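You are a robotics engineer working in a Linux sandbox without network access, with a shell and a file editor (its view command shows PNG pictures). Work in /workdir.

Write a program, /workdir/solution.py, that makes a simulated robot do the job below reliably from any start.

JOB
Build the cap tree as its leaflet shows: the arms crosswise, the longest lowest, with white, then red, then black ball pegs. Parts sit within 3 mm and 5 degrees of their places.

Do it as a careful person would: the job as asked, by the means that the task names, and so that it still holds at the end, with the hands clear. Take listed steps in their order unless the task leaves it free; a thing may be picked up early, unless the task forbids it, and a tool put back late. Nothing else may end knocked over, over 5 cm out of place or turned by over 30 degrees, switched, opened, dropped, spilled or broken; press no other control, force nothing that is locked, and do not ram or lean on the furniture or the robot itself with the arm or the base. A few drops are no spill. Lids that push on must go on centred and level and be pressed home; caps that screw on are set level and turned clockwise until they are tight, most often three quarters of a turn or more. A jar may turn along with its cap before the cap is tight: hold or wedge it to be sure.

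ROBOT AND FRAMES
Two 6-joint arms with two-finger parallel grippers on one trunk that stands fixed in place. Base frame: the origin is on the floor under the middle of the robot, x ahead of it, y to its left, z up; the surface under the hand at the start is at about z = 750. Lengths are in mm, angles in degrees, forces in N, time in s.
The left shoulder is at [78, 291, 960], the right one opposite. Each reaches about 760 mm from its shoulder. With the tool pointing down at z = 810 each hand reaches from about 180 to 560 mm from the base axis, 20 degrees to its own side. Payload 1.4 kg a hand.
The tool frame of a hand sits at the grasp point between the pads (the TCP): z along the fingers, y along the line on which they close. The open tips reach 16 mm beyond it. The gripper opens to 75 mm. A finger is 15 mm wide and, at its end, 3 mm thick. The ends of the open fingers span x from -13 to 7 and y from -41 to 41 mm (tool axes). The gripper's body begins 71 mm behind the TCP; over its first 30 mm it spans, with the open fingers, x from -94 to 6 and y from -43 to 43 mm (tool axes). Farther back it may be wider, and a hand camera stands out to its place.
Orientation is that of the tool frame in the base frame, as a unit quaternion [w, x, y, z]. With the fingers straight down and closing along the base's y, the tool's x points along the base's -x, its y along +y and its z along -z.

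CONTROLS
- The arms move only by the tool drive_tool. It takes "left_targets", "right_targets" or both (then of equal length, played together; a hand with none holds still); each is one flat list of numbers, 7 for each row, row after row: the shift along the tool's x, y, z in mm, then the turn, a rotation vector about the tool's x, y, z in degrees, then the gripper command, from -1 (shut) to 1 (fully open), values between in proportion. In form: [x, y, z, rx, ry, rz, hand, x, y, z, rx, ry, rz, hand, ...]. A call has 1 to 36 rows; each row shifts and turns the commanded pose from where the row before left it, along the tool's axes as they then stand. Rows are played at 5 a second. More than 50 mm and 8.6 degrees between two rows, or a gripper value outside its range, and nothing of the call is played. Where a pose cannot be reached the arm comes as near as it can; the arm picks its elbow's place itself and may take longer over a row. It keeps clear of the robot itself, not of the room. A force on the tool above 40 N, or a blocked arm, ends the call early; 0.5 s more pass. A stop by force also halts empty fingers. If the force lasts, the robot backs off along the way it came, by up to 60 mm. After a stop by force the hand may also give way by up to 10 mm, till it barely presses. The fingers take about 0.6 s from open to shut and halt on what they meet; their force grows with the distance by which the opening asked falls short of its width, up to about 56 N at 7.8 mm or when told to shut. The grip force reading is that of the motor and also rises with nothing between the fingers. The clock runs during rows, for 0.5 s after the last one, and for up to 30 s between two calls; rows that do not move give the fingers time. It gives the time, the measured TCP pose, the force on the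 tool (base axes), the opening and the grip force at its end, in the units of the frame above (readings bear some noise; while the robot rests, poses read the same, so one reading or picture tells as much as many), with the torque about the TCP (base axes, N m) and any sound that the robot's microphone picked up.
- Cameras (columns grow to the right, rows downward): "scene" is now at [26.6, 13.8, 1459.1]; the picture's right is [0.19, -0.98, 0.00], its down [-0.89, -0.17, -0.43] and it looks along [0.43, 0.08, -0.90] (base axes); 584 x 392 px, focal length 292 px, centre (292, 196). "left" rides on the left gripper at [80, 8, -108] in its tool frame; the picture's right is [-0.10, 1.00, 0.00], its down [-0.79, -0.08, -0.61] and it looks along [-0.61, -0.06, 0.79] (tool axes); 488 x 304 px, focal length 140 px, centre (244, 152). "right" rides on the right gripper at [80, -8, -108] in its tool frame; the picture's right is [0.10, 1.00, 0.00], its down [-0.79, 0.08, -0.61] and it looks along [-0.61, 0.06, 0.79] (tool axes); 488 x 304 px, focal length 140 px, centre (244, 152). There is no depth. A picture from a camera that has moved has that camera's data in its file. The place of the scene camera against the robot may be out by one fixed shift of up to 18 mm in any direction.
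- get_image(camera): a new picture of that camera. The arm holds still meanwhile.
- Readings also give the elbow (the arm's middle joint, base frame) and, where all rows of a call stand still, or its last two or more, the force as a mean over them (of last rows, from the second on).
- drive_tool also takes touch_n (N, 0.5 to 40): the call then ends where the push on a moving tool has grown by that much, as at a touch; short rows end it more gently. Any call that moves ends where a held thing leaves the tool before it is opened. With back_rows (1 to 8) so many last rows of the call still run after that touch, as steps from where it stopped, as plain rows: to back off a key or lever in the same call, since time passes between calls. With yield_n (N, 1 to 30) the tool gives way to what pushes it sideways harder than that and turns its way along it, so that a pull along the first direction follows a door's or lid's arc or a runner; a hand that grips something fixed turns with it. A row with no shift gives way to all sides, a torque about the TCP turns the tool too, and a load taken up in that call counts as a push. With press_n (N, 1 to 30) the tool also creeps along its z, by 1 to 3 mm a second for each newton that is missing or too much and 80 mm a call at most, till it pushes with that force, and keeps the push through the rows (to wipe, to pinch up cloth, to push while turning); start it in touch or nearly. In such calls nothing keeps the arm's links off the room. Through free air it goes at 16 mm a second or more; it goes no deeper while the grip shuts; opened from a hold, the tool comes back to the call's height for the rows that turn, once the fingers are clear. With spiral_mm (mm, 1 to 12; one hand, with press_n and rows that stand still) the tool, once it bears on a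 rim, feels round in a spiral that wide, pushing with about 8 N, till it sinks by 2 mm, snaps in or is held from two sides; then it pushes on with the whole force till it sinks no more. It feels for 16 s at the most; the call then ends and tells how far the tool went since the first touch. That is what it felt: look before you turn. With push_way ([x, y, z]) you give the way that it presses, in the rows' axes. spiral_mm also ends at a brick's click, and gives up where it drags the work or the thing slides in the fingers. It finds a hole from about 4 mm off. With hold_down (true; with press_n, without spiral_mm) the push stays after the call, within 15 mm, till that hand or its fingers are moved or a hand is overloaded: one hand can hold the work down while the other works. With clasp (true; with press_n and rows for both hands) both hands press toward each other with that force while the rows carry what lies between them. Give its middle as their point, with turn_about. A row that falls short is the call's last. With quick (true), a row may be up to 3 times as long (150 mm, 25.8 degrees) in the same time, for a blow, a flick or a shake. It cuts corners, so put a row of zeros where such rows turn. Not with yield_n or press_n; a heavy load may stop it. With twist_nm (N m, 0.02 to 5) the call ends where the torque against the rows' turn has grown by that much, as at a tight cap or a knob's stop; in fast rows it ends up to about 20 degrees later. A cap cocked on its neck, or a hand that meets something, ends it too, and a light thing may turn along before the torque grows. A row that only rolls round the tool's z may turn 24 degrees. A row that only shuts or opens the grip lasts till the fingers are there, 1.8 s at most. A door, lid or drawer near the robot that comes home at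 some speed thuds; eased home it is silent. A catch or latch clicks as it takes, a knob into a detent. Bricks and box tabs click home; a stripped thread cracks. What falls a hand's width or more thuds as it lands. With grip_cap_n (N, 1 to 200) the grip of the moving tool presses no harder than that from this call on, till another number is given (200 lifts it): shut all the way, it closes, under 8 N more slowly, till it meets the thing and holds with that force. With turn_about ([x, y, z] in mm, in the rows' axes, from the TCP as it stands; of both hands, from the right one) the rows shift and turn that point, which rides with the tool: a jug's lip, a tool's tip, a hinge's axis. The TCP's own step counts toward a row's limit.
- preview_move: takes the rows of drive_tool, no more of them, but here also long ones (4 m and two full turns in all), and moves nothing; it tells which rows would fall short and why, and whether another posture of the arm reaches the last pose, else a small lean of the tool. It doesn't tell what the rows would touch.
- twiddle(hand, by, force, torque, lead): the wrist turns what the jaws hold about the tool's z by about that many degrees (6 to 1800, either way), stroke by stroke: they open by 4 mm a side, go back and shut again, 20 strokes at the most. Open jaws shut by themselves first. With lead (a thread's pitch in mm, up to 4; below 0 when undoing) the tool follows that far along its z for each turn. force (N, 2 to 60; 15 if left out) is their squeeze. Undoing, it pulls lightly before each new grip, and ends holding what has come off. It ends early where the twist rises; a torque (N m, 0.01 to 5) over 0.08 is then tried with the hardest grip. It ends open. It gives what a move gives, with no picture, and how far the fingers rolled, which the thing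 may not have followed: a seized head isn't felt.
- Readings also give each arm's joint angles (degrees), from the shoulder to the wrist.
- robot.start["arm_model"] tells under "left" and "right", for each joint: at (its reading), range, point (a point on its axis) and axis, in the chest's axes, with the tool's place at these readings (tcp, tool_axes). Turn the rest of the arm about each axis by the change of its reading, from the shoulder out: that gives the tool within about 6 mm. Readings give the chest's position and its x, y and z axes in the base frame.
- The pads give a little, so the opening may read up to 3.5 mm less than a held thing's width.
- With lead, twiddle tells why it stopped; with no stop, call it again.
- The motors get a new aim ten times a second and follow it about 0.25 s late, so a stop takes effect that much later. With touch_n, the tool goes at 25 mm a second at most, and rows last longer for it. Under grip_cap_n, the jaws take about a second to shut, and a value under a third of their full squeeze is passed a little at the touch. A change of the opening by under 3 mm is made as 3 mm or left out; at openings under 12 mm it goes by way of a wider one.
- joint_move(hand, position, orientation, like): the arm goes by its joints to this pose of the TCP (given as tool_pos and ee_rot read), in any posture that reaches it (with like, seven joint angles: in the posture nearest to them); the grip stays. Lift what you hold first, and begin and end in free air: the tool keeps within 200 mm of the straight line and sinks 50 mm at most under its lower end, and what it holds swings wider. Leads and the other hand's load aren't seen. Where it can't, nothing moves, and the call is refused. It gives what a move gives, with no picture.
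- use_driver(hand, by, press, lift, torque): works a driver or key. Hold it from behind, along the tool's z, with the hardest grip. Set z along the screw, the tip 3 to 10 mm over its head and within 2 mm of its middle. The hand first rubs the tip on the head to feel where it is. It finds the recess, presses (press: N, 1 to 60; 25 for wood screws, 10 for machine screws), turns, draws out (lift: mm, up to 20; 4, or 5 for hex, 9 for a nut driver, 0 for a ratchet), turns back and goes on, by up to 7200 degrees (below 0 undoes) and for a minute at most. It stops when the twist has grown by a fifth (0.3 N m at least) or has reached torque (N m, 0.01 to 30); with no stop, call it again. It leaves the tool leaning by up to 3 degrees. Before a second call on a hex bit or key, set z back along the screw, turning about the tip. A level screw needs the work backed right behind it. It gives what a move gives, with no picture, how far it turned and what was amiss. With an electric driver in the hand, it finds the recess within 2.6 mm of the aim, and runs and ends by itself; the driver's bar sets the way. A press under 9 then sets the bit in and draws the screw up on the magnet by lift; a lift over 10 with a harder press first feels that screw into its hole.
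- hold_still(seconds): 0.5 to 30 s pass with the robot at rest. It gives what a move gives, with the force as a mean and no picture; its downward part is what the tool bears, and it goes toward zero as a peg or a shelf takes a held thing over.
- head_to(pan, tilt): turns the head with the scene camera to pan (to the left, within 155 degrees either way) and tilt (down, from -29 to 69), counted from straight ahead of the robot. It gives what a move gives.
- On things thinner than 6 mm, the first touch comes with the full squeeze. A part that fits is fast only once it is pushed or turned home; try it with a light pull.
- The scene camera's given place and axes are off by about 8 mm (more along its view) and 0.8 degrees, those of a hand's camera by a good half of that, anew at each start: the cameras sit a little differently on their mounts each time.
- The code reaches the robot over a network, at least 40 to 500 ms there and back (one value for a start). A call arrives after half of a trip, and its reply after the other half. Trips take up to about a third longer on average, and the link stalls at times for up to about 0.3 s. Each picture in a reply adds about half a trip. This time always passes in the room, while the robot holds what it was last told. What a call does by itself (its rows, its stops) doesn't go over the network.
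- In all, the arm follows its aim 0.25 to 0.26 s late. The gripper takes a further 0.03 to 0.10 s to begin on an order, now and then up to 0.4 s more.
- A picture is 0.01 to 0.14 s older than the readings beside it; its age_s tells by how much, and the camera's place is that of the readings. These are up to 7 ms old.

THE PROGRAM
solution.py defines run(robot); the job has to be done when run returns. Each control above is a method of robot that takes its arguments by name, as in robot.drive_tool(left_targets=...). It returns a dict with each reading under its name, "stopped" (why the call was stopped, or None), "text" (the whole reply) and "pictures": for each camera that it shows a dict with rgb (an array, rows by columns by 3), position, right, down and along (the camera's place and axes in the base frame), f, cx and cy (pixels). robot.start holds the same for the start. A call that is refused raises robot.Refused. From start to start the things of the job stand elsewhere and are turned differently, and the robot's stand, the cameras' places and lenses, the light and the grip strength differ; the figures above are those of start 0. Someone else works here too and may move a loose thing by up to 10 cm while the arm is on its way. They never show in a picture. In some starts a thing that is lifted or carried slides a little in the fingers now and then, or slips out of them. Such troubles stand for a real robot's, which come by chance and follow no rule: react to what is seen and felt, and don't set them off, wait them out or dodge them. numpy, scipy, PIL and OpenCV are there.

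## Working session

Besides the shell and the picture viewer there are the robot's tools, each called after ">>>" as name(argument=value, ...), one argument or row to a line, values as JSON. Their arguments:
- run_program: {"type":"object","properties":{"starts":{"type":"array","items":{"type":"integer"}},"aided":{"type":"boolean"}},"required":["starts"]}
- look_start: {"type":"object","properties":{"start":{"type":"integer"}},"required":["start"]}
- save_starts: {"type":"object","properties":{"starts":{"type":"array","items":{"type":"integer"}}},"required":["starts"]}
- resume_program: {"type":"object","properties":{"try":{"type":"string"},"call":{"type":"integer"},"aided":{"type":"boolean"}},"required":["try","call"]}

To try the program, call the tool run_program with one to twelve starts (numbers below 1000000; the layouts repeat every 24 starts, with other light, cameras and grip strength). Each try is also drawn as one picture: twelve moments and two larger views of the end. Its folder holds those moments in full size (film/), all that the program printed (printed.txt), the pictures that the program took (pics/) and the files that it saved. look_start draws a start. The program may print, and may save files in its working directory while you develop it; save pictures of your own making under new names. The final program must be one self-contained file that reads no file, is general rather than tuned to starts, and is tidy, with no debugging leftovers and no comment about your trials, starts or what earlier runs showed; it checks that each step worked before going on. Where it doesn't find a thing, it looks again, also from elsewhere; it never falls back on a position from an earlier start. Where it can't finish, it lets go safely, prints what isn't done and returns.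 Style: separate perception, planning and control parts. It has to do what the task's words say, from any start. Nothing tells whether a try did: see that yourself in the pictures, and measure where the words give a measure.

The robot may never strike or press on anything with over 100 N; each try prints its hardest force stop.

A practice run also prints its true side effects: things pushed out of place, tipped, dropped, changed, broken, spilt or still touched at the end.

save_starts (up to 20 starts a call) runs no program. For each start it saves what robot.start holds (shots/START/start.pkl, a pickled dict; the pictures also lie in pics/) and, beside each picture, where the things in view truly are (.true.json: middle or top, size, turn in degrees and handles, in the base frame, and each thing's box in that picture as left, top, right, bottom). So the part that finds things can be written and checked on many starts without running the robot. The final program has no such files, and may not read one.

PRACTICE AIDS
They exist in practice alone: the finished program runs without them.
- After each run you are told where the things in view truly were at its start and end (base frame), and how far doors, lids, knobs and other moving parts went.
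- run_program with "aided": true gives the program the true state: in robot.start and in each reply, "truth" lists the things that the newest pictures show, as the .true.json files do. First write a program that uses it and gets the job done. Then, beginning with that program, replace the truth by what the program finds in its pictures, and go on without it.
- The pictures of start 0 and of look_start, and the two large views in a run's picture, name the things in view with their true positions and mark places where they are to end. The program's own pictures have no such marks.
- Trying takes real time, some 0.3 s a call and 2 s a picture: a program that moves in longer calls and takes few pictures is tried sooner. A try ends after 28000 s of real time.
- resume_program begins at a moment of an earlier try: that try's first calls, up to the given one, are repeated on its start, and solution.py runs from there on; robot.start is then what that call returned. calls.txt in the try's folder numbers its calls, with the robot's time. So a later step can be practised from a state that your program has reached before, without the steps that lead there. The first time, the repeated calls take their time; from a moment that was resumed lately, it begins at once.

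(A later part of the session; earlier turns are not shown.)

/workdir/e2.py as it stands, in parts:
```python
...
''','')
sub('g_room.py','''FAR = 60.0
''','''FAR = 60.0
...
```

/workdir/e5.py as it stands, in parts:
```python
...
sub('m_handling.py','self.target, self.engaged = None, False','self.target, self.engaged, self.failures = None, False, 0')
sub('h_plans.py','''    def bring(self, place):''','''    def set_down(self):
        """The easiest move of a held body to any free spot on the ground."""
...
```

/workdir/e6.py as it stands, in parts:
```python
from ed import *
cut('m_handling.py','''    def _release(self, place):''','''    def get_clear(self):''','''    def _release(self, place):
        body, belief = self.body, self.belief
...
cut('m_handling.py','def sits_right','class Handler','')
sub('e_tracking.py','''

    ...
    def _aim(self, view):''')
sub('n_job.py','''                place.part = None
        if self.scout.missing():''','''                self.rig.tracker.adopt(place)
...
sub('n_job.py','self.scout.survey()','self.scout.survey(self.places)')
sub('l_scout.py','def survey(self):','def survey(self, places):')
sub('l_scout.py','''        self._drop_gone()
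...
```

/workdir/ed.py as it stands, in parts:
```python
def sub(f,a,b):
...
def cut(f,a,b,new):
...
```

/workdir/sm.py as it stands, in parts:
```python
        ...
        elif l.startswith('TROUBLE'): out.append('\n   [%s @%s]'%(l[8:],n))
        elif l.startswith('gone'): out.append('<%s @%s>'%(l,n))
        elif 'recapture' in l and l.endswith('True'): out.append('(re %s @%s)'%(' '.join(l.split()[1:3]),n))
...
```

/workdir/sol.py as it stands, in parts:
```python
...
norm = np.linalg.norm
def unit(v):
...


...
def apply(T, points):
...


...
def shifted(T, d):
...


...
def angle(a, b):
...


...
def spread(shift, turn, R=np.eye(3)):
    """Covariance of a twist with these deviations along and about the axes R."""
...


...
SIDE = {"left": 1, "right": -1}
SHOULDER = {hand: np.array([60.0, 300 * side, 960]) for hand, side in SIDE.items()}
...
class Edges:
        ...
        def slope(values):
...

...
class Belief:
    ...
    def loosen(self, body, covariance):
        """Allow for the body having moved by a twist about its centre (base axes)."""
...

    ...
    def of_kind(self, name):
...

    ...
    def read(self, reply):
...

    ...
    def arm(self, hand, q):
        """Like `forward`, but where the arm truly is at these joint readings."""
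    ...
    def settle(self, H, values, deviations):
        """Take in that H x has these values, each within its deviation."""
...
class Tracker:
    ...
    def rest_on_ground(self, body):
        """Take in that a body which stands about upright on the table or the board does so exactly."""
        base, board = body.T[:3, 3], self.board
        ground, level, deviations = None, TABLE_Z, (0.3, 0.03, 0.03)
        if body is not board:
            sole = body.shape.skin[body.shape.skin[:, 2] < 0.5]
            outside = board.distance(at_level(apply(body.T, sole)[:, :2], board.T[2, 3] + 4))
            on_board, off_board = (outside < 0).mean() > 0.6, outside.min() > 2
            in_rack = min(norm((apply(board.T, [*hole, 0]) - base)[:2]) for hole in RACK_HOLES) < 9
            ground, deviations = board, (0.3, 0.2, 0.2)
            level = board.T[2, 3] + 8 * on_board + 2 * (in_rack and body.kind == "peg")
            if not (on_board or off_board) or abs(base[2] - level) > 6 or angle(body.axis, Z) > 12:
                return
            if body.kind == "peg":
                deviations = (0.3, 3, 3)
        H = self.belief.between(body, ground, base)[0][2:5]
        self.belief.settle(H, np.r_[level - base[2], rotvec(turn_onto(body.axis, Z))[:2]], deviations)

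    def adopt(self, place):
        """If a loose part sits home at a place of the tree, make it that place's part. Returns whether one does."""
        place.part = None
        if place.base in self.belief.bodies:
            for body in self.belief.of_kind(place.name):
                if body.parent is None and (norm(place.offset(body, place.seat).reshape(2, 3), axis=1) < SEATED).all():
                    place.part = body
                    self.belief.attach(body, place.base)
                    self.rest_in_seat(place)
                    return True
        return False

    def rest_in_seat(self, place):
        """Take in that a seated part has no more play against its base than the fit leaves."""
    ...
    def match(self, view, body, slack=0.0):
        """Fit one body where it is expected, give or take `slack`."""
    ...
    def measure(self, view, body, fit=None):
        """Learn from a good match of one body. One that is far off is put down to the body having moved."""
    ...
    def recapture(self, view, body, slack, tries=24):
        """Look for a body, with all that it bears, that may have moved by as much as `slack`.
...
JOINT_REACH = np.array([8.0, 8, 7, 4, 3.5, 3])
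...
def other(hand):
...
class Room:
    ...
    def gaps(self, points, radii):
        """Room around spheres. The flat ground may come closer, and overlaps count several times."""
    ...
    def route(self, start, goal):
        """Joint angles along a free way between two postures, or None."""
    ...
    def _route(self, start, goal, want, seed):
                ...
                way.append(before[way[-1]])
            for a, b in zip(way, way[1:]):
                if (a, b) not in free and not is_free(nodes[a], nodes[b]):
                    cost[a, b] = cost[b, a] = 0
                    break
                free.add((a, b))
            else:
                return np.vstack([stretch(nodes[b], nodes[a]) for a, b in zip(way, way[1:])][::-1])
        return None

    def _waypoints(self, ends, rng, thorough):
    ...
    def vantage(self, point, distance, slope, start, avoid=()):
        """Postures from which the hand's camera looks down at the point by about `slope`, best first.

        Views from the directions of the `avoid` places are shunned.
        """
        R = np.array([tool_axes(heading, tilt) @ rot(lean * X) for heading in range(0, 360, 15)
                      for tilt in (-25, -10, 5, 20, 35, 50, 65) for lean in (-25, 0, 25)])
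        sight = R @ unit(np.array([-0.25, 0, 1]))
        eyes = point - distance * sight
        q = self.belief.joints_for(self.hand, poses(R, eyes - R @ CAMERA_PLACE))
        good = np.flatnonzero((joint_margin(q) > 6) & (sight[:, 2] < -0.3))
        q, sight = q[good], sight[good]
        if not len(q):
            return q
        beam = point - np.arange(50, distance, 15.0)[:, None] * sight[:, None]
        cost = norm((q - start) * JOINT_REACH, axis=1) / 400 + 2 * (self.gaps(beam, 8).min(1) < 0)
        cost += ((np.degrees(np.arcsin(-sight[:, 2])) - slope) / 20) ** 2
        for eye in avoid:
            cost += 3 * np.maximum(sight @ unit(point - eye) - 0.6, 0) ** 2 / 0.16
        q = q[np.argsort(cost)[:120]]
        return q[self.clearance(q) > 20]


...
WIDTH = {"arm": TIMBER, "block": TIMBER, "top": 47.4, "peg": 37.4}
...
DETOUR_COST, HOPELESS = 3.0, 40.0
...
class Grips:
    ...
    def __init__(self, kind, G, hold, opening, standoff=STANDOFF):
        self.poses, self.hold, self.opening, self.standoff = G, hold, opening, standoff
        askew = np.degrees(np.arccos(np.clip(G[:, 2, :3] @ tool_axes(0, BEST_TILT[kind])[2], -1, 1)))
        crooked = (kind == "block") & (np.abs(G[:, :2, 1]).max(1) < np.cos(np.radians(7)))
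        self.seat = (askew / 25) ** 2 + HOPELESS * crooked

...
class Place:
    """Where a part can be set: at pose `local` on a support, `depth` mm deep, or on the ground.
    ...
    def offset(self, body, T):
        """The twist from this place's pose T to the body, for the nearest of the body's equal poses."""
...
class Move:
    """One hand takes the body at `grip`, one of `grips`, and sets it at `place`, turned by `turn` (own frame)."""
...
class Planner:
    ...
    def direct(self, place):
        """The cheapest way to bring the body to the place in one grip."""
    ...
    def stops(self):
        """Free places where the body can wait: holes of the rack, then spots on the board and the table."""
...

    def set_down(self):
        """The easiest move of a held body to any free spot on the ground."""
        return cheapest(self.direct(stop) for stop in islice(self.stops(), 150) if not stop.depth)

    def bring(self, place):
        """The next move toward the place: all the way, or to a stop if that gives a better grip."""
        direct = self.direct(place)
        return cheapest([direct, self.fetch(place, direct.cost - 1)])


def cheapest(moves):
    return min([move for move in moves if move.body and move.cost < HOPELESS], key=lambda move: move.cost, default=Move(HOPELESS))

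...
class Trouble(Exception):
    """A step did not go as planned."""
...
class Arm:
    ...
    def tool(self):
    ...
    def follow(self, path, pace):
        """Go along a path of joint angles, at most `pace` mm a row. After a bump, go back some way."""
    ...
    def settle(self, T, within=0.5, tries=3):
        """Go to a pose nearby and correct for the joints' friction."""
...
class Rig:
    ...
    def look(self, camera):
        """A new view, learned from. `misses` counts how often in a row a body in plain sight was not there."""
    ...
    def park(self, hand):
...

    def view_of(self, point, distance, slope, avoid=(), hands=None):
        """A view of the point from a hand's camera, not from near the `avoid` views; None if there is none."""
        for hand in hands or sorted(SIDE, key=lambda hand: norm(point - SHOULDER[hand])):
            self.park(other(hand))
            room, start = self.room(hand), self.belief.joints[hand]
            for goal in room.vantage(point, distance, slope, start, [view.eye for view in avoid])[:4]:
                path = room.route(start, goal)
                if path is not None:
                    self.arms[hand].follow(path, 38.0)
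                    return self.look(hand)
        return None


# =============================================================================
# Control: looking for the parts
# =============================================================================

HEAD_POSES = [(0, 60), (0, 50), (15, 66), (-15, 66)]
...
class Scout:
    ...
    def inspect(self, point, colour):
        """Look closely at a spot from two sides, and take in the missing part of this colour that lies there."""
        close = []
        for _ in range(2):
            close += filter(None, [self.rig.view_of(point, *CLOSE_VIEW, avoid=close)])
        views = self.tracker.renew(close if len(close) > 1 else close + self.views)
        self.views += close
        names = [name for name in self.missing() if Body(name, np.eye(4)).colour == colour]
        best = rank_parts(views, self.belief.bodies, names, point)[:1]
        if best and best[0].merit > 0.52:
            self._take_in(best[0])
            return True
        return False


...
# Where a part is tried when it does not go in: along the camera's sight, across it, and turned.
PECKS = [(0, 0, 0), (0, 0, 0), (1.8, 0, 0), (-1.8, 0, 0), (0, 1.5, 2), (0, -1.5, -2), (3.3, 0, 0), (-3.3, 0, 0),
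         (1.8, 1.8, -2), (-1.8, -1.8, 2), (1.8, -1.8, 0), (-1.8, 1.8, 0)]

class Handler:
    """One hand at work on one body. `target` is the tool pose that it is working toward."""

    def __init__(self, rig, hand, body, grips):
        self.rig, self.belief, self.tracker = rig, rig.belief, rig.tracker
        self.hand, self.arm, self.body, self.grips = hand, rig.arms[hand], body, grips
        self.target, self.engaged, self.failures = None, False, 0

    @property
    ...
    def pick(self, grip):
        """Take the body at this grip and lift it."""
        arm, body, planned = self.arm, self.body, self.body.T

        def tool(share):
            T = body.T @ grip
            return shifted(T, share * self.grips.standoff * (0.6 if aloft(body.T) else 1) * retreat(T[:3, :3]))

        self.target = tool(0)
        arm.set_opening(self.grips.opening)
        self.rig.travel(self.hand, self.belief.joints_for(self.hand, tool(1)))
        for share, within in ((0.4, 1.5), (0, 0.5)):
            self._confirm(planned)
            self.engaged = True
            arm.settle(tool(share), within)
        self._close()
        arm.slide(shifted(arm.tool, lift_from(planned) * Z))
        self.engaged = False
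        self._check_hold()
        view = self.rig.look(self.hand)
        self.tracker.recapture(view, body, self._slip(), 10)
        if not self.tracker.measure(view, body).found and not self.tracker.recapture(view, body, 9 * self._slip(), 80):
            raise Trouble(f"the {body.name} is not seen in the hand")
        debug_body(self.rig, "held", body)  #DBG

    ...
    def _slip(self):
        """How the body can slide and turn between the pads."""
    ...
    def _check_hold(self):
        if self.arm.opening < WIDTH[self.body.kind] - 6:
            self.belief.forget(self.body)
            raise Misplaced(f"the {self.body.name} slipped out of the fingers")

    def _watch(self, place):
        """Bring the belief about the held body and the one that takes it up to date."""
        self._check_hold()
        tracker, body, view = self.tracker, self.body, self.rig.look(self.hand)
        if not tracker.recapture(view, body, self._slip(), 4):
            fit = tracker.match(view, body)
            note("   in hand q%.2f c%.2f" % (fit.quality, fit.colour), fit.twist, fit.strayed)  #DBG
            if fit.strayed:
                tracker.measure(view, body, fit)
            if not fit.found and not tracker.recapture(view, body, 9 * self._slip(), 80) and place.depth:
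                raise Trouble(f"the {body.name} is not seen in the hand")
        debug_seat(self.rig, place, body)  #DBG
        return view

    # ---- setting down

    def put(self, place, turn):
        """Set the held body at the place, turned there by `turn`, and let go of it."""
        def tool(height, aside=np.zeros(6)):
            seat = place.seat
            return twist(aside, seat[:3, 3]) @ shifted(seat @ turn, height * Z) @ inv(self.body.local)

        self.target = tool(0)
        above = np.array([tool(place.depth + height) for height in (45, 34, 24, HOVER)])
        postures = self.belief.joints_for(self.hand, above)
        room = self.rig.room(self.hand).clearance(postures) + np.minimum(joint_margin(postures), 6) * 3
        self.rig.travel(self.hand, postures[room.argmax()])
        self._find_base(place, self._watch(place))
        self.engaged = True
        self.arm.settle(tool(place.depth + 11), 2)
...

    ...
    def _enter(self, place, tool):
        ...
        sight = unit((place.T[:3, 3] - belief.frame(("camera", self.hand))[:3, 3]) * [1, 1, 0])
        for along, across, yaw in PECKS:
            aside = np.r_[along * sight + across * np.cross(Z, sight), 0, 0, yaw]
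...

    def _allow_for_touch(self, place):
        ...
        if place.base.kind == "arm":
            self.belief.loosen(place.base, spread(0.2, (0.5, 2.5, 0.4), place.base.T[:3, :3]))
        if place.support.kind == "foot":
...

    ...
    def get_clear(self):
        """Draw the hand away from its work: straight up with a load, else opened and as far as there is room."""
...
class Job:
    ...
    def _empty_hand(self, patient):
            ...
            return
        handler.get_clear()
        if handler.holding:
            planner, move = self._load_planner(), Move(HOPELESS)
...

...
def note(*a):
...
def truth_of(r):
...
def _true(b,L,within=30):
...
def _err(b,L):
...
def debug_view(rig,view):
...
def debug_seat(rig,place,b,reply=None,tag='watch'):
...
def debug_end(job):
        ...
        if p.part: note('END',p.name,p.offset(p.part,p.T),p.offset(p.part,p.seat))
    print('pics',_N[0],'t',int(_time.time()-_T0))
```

```bash
cd /workdir && export OMP_NUM_THREADS=1 && cat > p1.py <<'E'
from ed import *
sub('e_tracking.py','''            if body.kind == "peg":
                deviations = (0.3, 3, 3)
''','''            if body.kind == "peg":
                deviations = (0.3, 0.5, 0.5)
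''')
sub('h_plans.py','self.seat = (askew / 25) ** 2 +','self.seat = (askew / (17 if kind == "peg" else 25)) ** 2 +')
cut('h_plans.py','    def set_down','    def bring','''    def set_down(self):
        """The easiest move of a held body to any free spot on the ground, or to just above one."""
        spots, best = [stop for stop in islice(self.stops(), 200) if not stop.depth], Move(HOPELESS)
        for rise in (0, 5, 10, 18):
            move = cheapest(self.direct(Place(s.name, s.support, shifted(s.local, rise * Z))) for s in spots)
            move.cost += rise
            best = cheapest([best, move])
            if best.cost < rise + 6:
                break
        return best

''')
sub('g_room.py','''        cost = norm((q - start) * JOINT_REACH, axis=1) / 400 + 2 * (self.gaps(beam, 8).min(1) < 0)
''','''        covered = (norm(beam[:, :, None] - self.neighbour, axis=-1) < self.bulk - 30).any((1, 2))
        cost = norm((q - start) * JOINT_REACH, axis=1) / 400 + 2 * (covered | (self.gaps(beam, 8).min(1) < 0))
''')
sub('g_room.py','np.maximum(sight @ unit(point - eye) - 0.6, 0) ** 2 / 0.16','np.maximum(np.abs(sight @ unit(point - eye)) - 0.5, 0) ** 2 / 0.2')
sub('g_room.py','Views from the directions of the `avoid` places are shunned.','Views along the lines from the `avoid` places are shunned.')
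cut('k_rig.py','    def view_of','\n\n\n' if 0 else '        return None\n','''    def view_of(self, point, distance, slope, avoid=(), hands=None):
        """A view of the point from a hand's camera, not from near the `avoid` views; None if there is none."""
        for hand in hands or sorted(SIDE, key=lambda hand: norm(point - SHOULDER[hand])):
            self.park(other(hand))
            if self.aim_camera(hand, point, distance, slope, avoid):
                return self.look(hand)
        return None

    def aim_camera(self, hand, point, distance, slope, avoid):
        """Bring a hand's camera to such a view, past the other arm as it stands. Returns whether it got there."""
        room, start = self.room(hand), self.belief.joints[hand]
        for goal in room.vantage(point, distance, slope, start, [view.eye for view in avoid])[:4]:
            path = room.route(start, goal)
            if path is not None:
                self.arms[hand].follow(path, 38.0)
                return True
''')
s=open('src/k_rig.py').read();s=s[:s.rindex('        return None')]+'        return False\n\n';open('src/k_rig.py','w').write(s)
cut('m_handling.py','PECKS = [','class Handler','''PECKS = [(0, 0, 0), (0, 0, 0), (0, 0, 0), (-1.8, 0, 0), (1.8, 0, 0), (0, 1.5, 2), (0, -1.5, -2),
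         (0, 0, 0), (-3.3, 0, 0), (3.3, 0, 0), (1.8, 1.8, -2), (-1.8, -1.8, 2), (1.8, -1.8, 0), (-1.8, 1.8, 0)]
# After so many misses the other hand takes a look, from this distance and slope.
SECOND_LOOKS, SIDE_VIEW = (1, 7), (205.0, 28.0)


''')
sub('m_handling.py','self.target, self.engaged, self.failures = None, False, 0','self.target, self.engaged, self.slid, self.failures = None, False, False, 0')
cut('m_handling.py','        if not tracker.recapture(view, body, self._slip(), 4):','        debug_seat(self.rig, place, body)  #DBG','''        if tracker.recapture(view, body, self._slip(), 4):
            self.slid = True
        else:
            fit = tracker.match(view, body)
            note("   in hand q%.2f c%.2f" % (fit.quality, fit.colour), fit.twist, fit.strayed)  #DBG
            self.slid = self.slid or fit.strayed or not fit.found
            if fit.strayed:
                tracker.measure(view, body, fit)
            if not fit.found and not tracker.recapture(view, body, 9 * self._slip(), 80) and place.depth:
                raise Trouble(f"the {body.name} is not seen in the hand")
''')
sub('m_handling.py','''    # ---- setting down
''','''    def _cross_check(self, place, own):
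        """Have the other hand look from the side: one camera tells badly how far off the body is, and how it leans."""
        rig, body, helper = self.rig, self.body, other(self.hand)
        if rig.aim_camera(helper, apply(place.seat, (place.depth + 8) * Z), *SIDE_VIEW, [own]):
            view = rig.look(helper)
            self.belief.loosen(body, self._slip() / (1 if self.slid else 10))
            self.tracker.measure(own, body)
            self.tracker.recapture(view, body, self._slip(), 10)
            fit = self.tracker.measure(view, body)
            note("   cross q%.2f c%.2f n%d angle %d" % (fit.quality, fit.colour, fit.size, angle(view.eye - body.centre, own.eye - body.centre)), fit.twist, fit.found)  #DBG
            debug_seat(rig, place, body, None, "crossed")  #DBG
            debug_view(rig, view)  #DBG
            rig.park(helper)
        self.slid = False

    # ---- setting down
''')
sub('m_handling.py','for along, across, yaw in PECKS:','for misses, (along, across, yaw) in enumerate(PECKS):')
sub('m_handling.py','''            self._watch(place)
            arm.settle(tool(place.depth + 3''','''            view = self._watch(place)
            if self.slid or misses in SECOND_LOOKS:
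                self._cross_check(place, view)
            arm.settle(tool(place.depth + 3''')
sub('m_handling.py','spread(0.2, (0.5, 2.5, 0.4)','spread(0.2, (0.5, 2.5, 0.7)')
sub('l_scout.py','''        if best and best[0].merit > 0.52:''','''        if best and best[0].merit > max(0.62 - 0.03 * self.surveys, 0.5):''')
E
python3 p1.py && python3 build.py && python3 lint.py sol.py; tail -28 src/k_rig.py | head -30; for n in "0 93" "4 104" "1 22" "7 117" "2 67"; do set -- $n; echo "== $n"; grep -B6 -m1 "TROUBLE.*\(met some\|been moved\)" runs/016_start$1/log.txt | cut -c1-190; done
```

```text
attr? room.min 1568
attr? room.argmax 2333
attr? (share * place).sum 661
        if np.abs(self.belief.joints[hand] - PARKED[hand]).max() > 4:
            self._go(hand, PARKED[hand])

    def _go(self, hand, goal):
        start = self.belief.joints[hand]
        path = self.room(hand).route(start, goal) if self.belief.bodies else np.linspace(start, goal, 20)
        if path is None:
            raise Trouble(f"no free way for the {hand} arm")
        self.arms[hand].follow(path, 26.0 if self.held(hand) else 38.0)

    def view_of(self, point, distance, slope, avoid=(), hands=None):
        """A view of the point from a hand's camera, not from near the `avoid` views; None if there is none."""
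        for hand in hands or sorted(SIDE, key=lambda hand: norm(point - SHOULDER[hand])):
            self.park(other(hand))
            if self.aim_camera(hand, point, distance, slope, avoid):
                return self.look(hand)
        return None

    def aim_camera(self, hand, point, distance, slope, avoid):
        """Bring a hand's camera to such a view, past the other arm as it stands. Returns whether it got there."""
        room, start = self.room(hand), self.belief.joints[hand]
        for goal in room.vantage(point, distance, slope, start, [view.eye for view in avoid])[:4]:
            path = room.route(start, goal)
            if path is not None:
                self.arms[hand].follow(path, 38.0)
                return True
        return False

== 0 93
play right 30 {} lag [ 1.1  2.   0.2  0.4 -0.1 -0.3] F [-0.3 -0.7  1.6] gap 55.20 False
look 93 right t790 reg 0.73 bb:73/71 la:88/92 ff:77/78 sa:50/18? bb:86/96 rp:78/67 bp:61/67
   recapture red peg here 15.8 0.80 best 17.0 0.81 c0.68 [  0.6  -0.8   0.6   3.2   1.4 -11.6] False
   confirm q0.79 c0.67 red peg [ 185.  -106.1  792.4] tilt 0 err [ 0.1 -0.8  0.8 -0.   0.7]
play right 4 {} lag [ -5.3   5.3 -11.    0.3   0.2  -0.6] F [0.4 0.4 0.7] gap 55.20 True
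play right 3 {} lag [ 1.5 -0.8 -0.1 -0.  -0.1  0.8] F [-0.8  0.5 -0.8] gap 55.20 False
TROUBLE the right hand met something
== 4 104
play right 1 {} lag [ 1.5  2.5 -2.1  0.8 -0.2  0.2] F [-4.8 -0.1  0.6] gap 55.80 False
look 104 right t824 reg 0.65 bb:75/41 bp:83/82 bp:59/82
   recapture black peg here 9.9 0.62 best 11.5 0.67 c0.86 [ -0.    1.2  -1.7   5.4  -7.7 -19.4] False
   confirm q0.60 c0.83 black peg [ 573.4 -370.8  766.5] tilt 49 err [ -1.8  -0.7  -7.   -0.  -23.3]
play right 3 {} lag [ -0.8   6.2 -18.5   2.9   0.4   0.1] F [-3.1  4.5 19.6] gap 55.80 False
play right 3 {} lag [-0.1  3.1 -0.1  0.6 -0.4 -0.2] F [ 0.  -0.8 -0.5] gap 55.80 False
TROUBLE the right hand met something
== 1 22
play left 1 {} lag [-0.3 -0.6 -1.5  0.2 -0.5 -0.1] F [ 0.7 -0.4  2.9] gap 51.50 False
play left 3 {} lag [-0.8 -0.8 -1.3 -0.1  0.3 -0.1] F [-0.8  0.4  1.8] gap 33.50 False
play left 3 {} lag [ 0.7 -0.4  1.  -0.  -0.2 -0.1] F [-0.5  0.7 -0.7] gap 26.50 False
TROUBLE the long arm slipped out of the fingers
play left 13 {} lag [-266.5   57.5  198.3   -0.6   -3.8  -20.2] F [-1.5  0.1  0.3] gap 0.00 stopped in row 1 (left hand): the held thing left the tool; the commanded pose is now the measured
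play left 2 {} lag [ 0.9 -1.2 -0.7 -0.1  0.1 -0. ] F [0.4 0.2 0.2] gap 0.00 False
TROUBLE the left arm met something on its way
== 7 117
play right 3 {} lag [ 3.2  0.7  3.3  0.2 -0.4 -0.1] F [ 1.3  0.5 -1.3] gap 46.70 False
look 117 right t994 reg 0.73 bb:70/85 la:85/43 wp:85/58 bp:97/61
   recapture top here 39.7 0.90 best 40.0 0.90 c0.38 [ 0.8 -0.4 -0.6  0.7 -0.6  0.6] False
   held top [ 643.5 -204.8  818.8] tilt 0 err [ 5.1  1.6  0.8  1.1 -0.7]
play right 26 {} lag [-176.3  202.7  224.     1.1    7.5   24.9] F [ 0.9  0.1 -2.1] gap 0.00 stopped in row 8 (right hand): the held thing left the tool; the commanded pose is now the measur
play right 7 {} lag [-0.5  0.7 -1.5  0.3  0.1  0.1] F [2.3 1.2 0.2] gap 0.00 False
TROUBLE the right arm met something on its way
== 2 67
   confirm q0.75 c0.67 block [357.3   4.7 799.8] tilt 0 err [ 0.4 -2.7 -0.2  1.   0.2]
play left 4 {} lag [ 0.6 -0.5 -0.   0.1  0.  -0.3] F [-0.3  0.7  1.4] gap 52.20 False
play left 1 {} lag [ 0.2  0.4  0.5 -0.1 -0.  -0.2] F [-0.9  0.8  0.7] gap 52.20 False
look 67 left t591 reg 0.66 bb:70/82 la:60/8? ff:77/80 ma:71/28 sa:75/28 bb:77/75 bb:39/6? tt:91/13 rp:92/60 rp:64/74 bp:92/76
   recapture block here 41.4 0.79 best 41.9 0.79 c0.75 [ 0.5  0.3 -0.2 -0.   0.3  0.9] False
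   confirm q0.78 c0.75 block [356.8   4.9 799.9] tilt 0 err [ 0.4 -2.5 -0.1  1.1  0.2]
TROUBLE something has been moved
```

```bash
cd /workdir && python3 -c "
from PIL import Image
a=Image.open('runs/016_start7/film.png');print(a.size);w,h=a.size;a.crop((0,int(h*.6),w,h)).save('v/u1.png')"
```

```text
(1280, 1000)
```

View /workdir/v/u1.png

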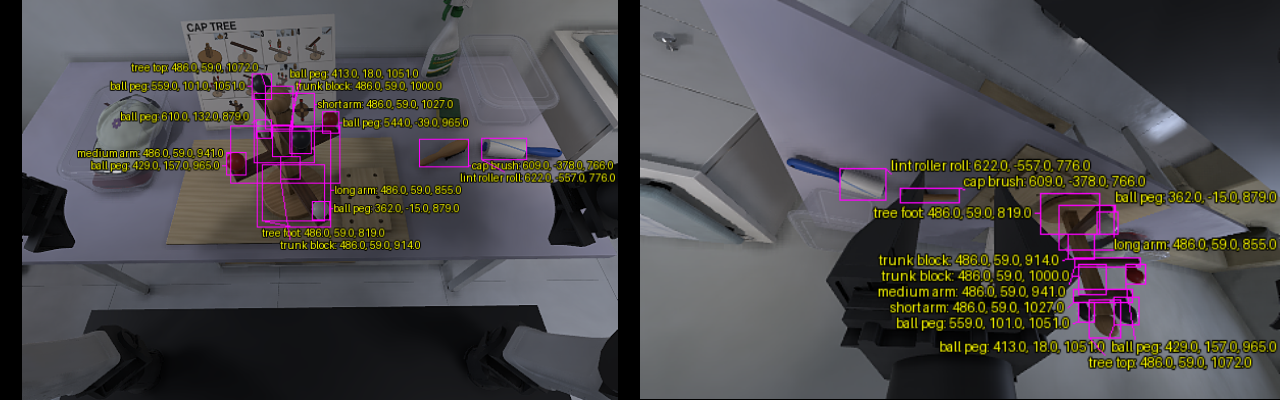

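```bash
cd /workdir && export OMP_NUM_THREADS=1 && cat > p1.py <<'E'
from ed import *
s=open('src/m_handling.py').read().replace('_check_hold','check_hold');open('src/m_handling.py','w').write(s)
sub('m_handling.py','''        if self.arm.opening < WIDTH[self.body.kind] - 6:''','''        if self.holding and self.arm.opening < WIDTH[self.body.kind] - 6:''')
sub('n_job.py','''        handler.get_clear()
''','''        handler.check_hold()
        handler.get_clear()
''')
sub('dbg.py',"""    print('pics',""","""    if job.rig.truth:
        L=list({(t['name'],tuple(t['centre'])):t for c in('scene','left','right') for t in truth_of(job.rig.robot.get_image(camera=c)) if 'size' in t}.values())
        ts=[(p,_true(p.part,L)) for p in job.places if p.part];f=_true(job.belief.of_kind('foot')[0],L);out=[]
        for k in range(0,len(ts)-3,4):
            a,b=ts[k+2][1],ts[k+3][1]
            if a and b and f: d=np.array(a['centre'])-b['centre'];out.append('%.1f/%.1f'%((np.degrees(np.arctan2(d[1],d[0]))-f['yaw']+45)%90-45,ts[k][0].offset(ts[k][0].part,ts[k][0].T)[5]))
        note('TRUE yaw',*out,'tilt',max([t['tilt'] for _,t in ts if t]+[0]),'unmatched',sum(not t for _,t in ts),'foot %.1f'%_err(job.belief.of_kind('foot')[0],L)[3] if f else '')
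    print('pics',""")
sub('./sm.py',"        elif l.startswith('gone')","        elif l.startswith('TRUE'): out.append('\\n   '+l)\n        elif l.startswith('   cross'): out.append('C')\n        elif l.startswith('gone')")
E
python3 p1.py && python3 build.py && python3 lint.py sol.py
```

```text
attr? room.min 1568
attr? room.argmax 2333
attr? (share * place).sum 661
```

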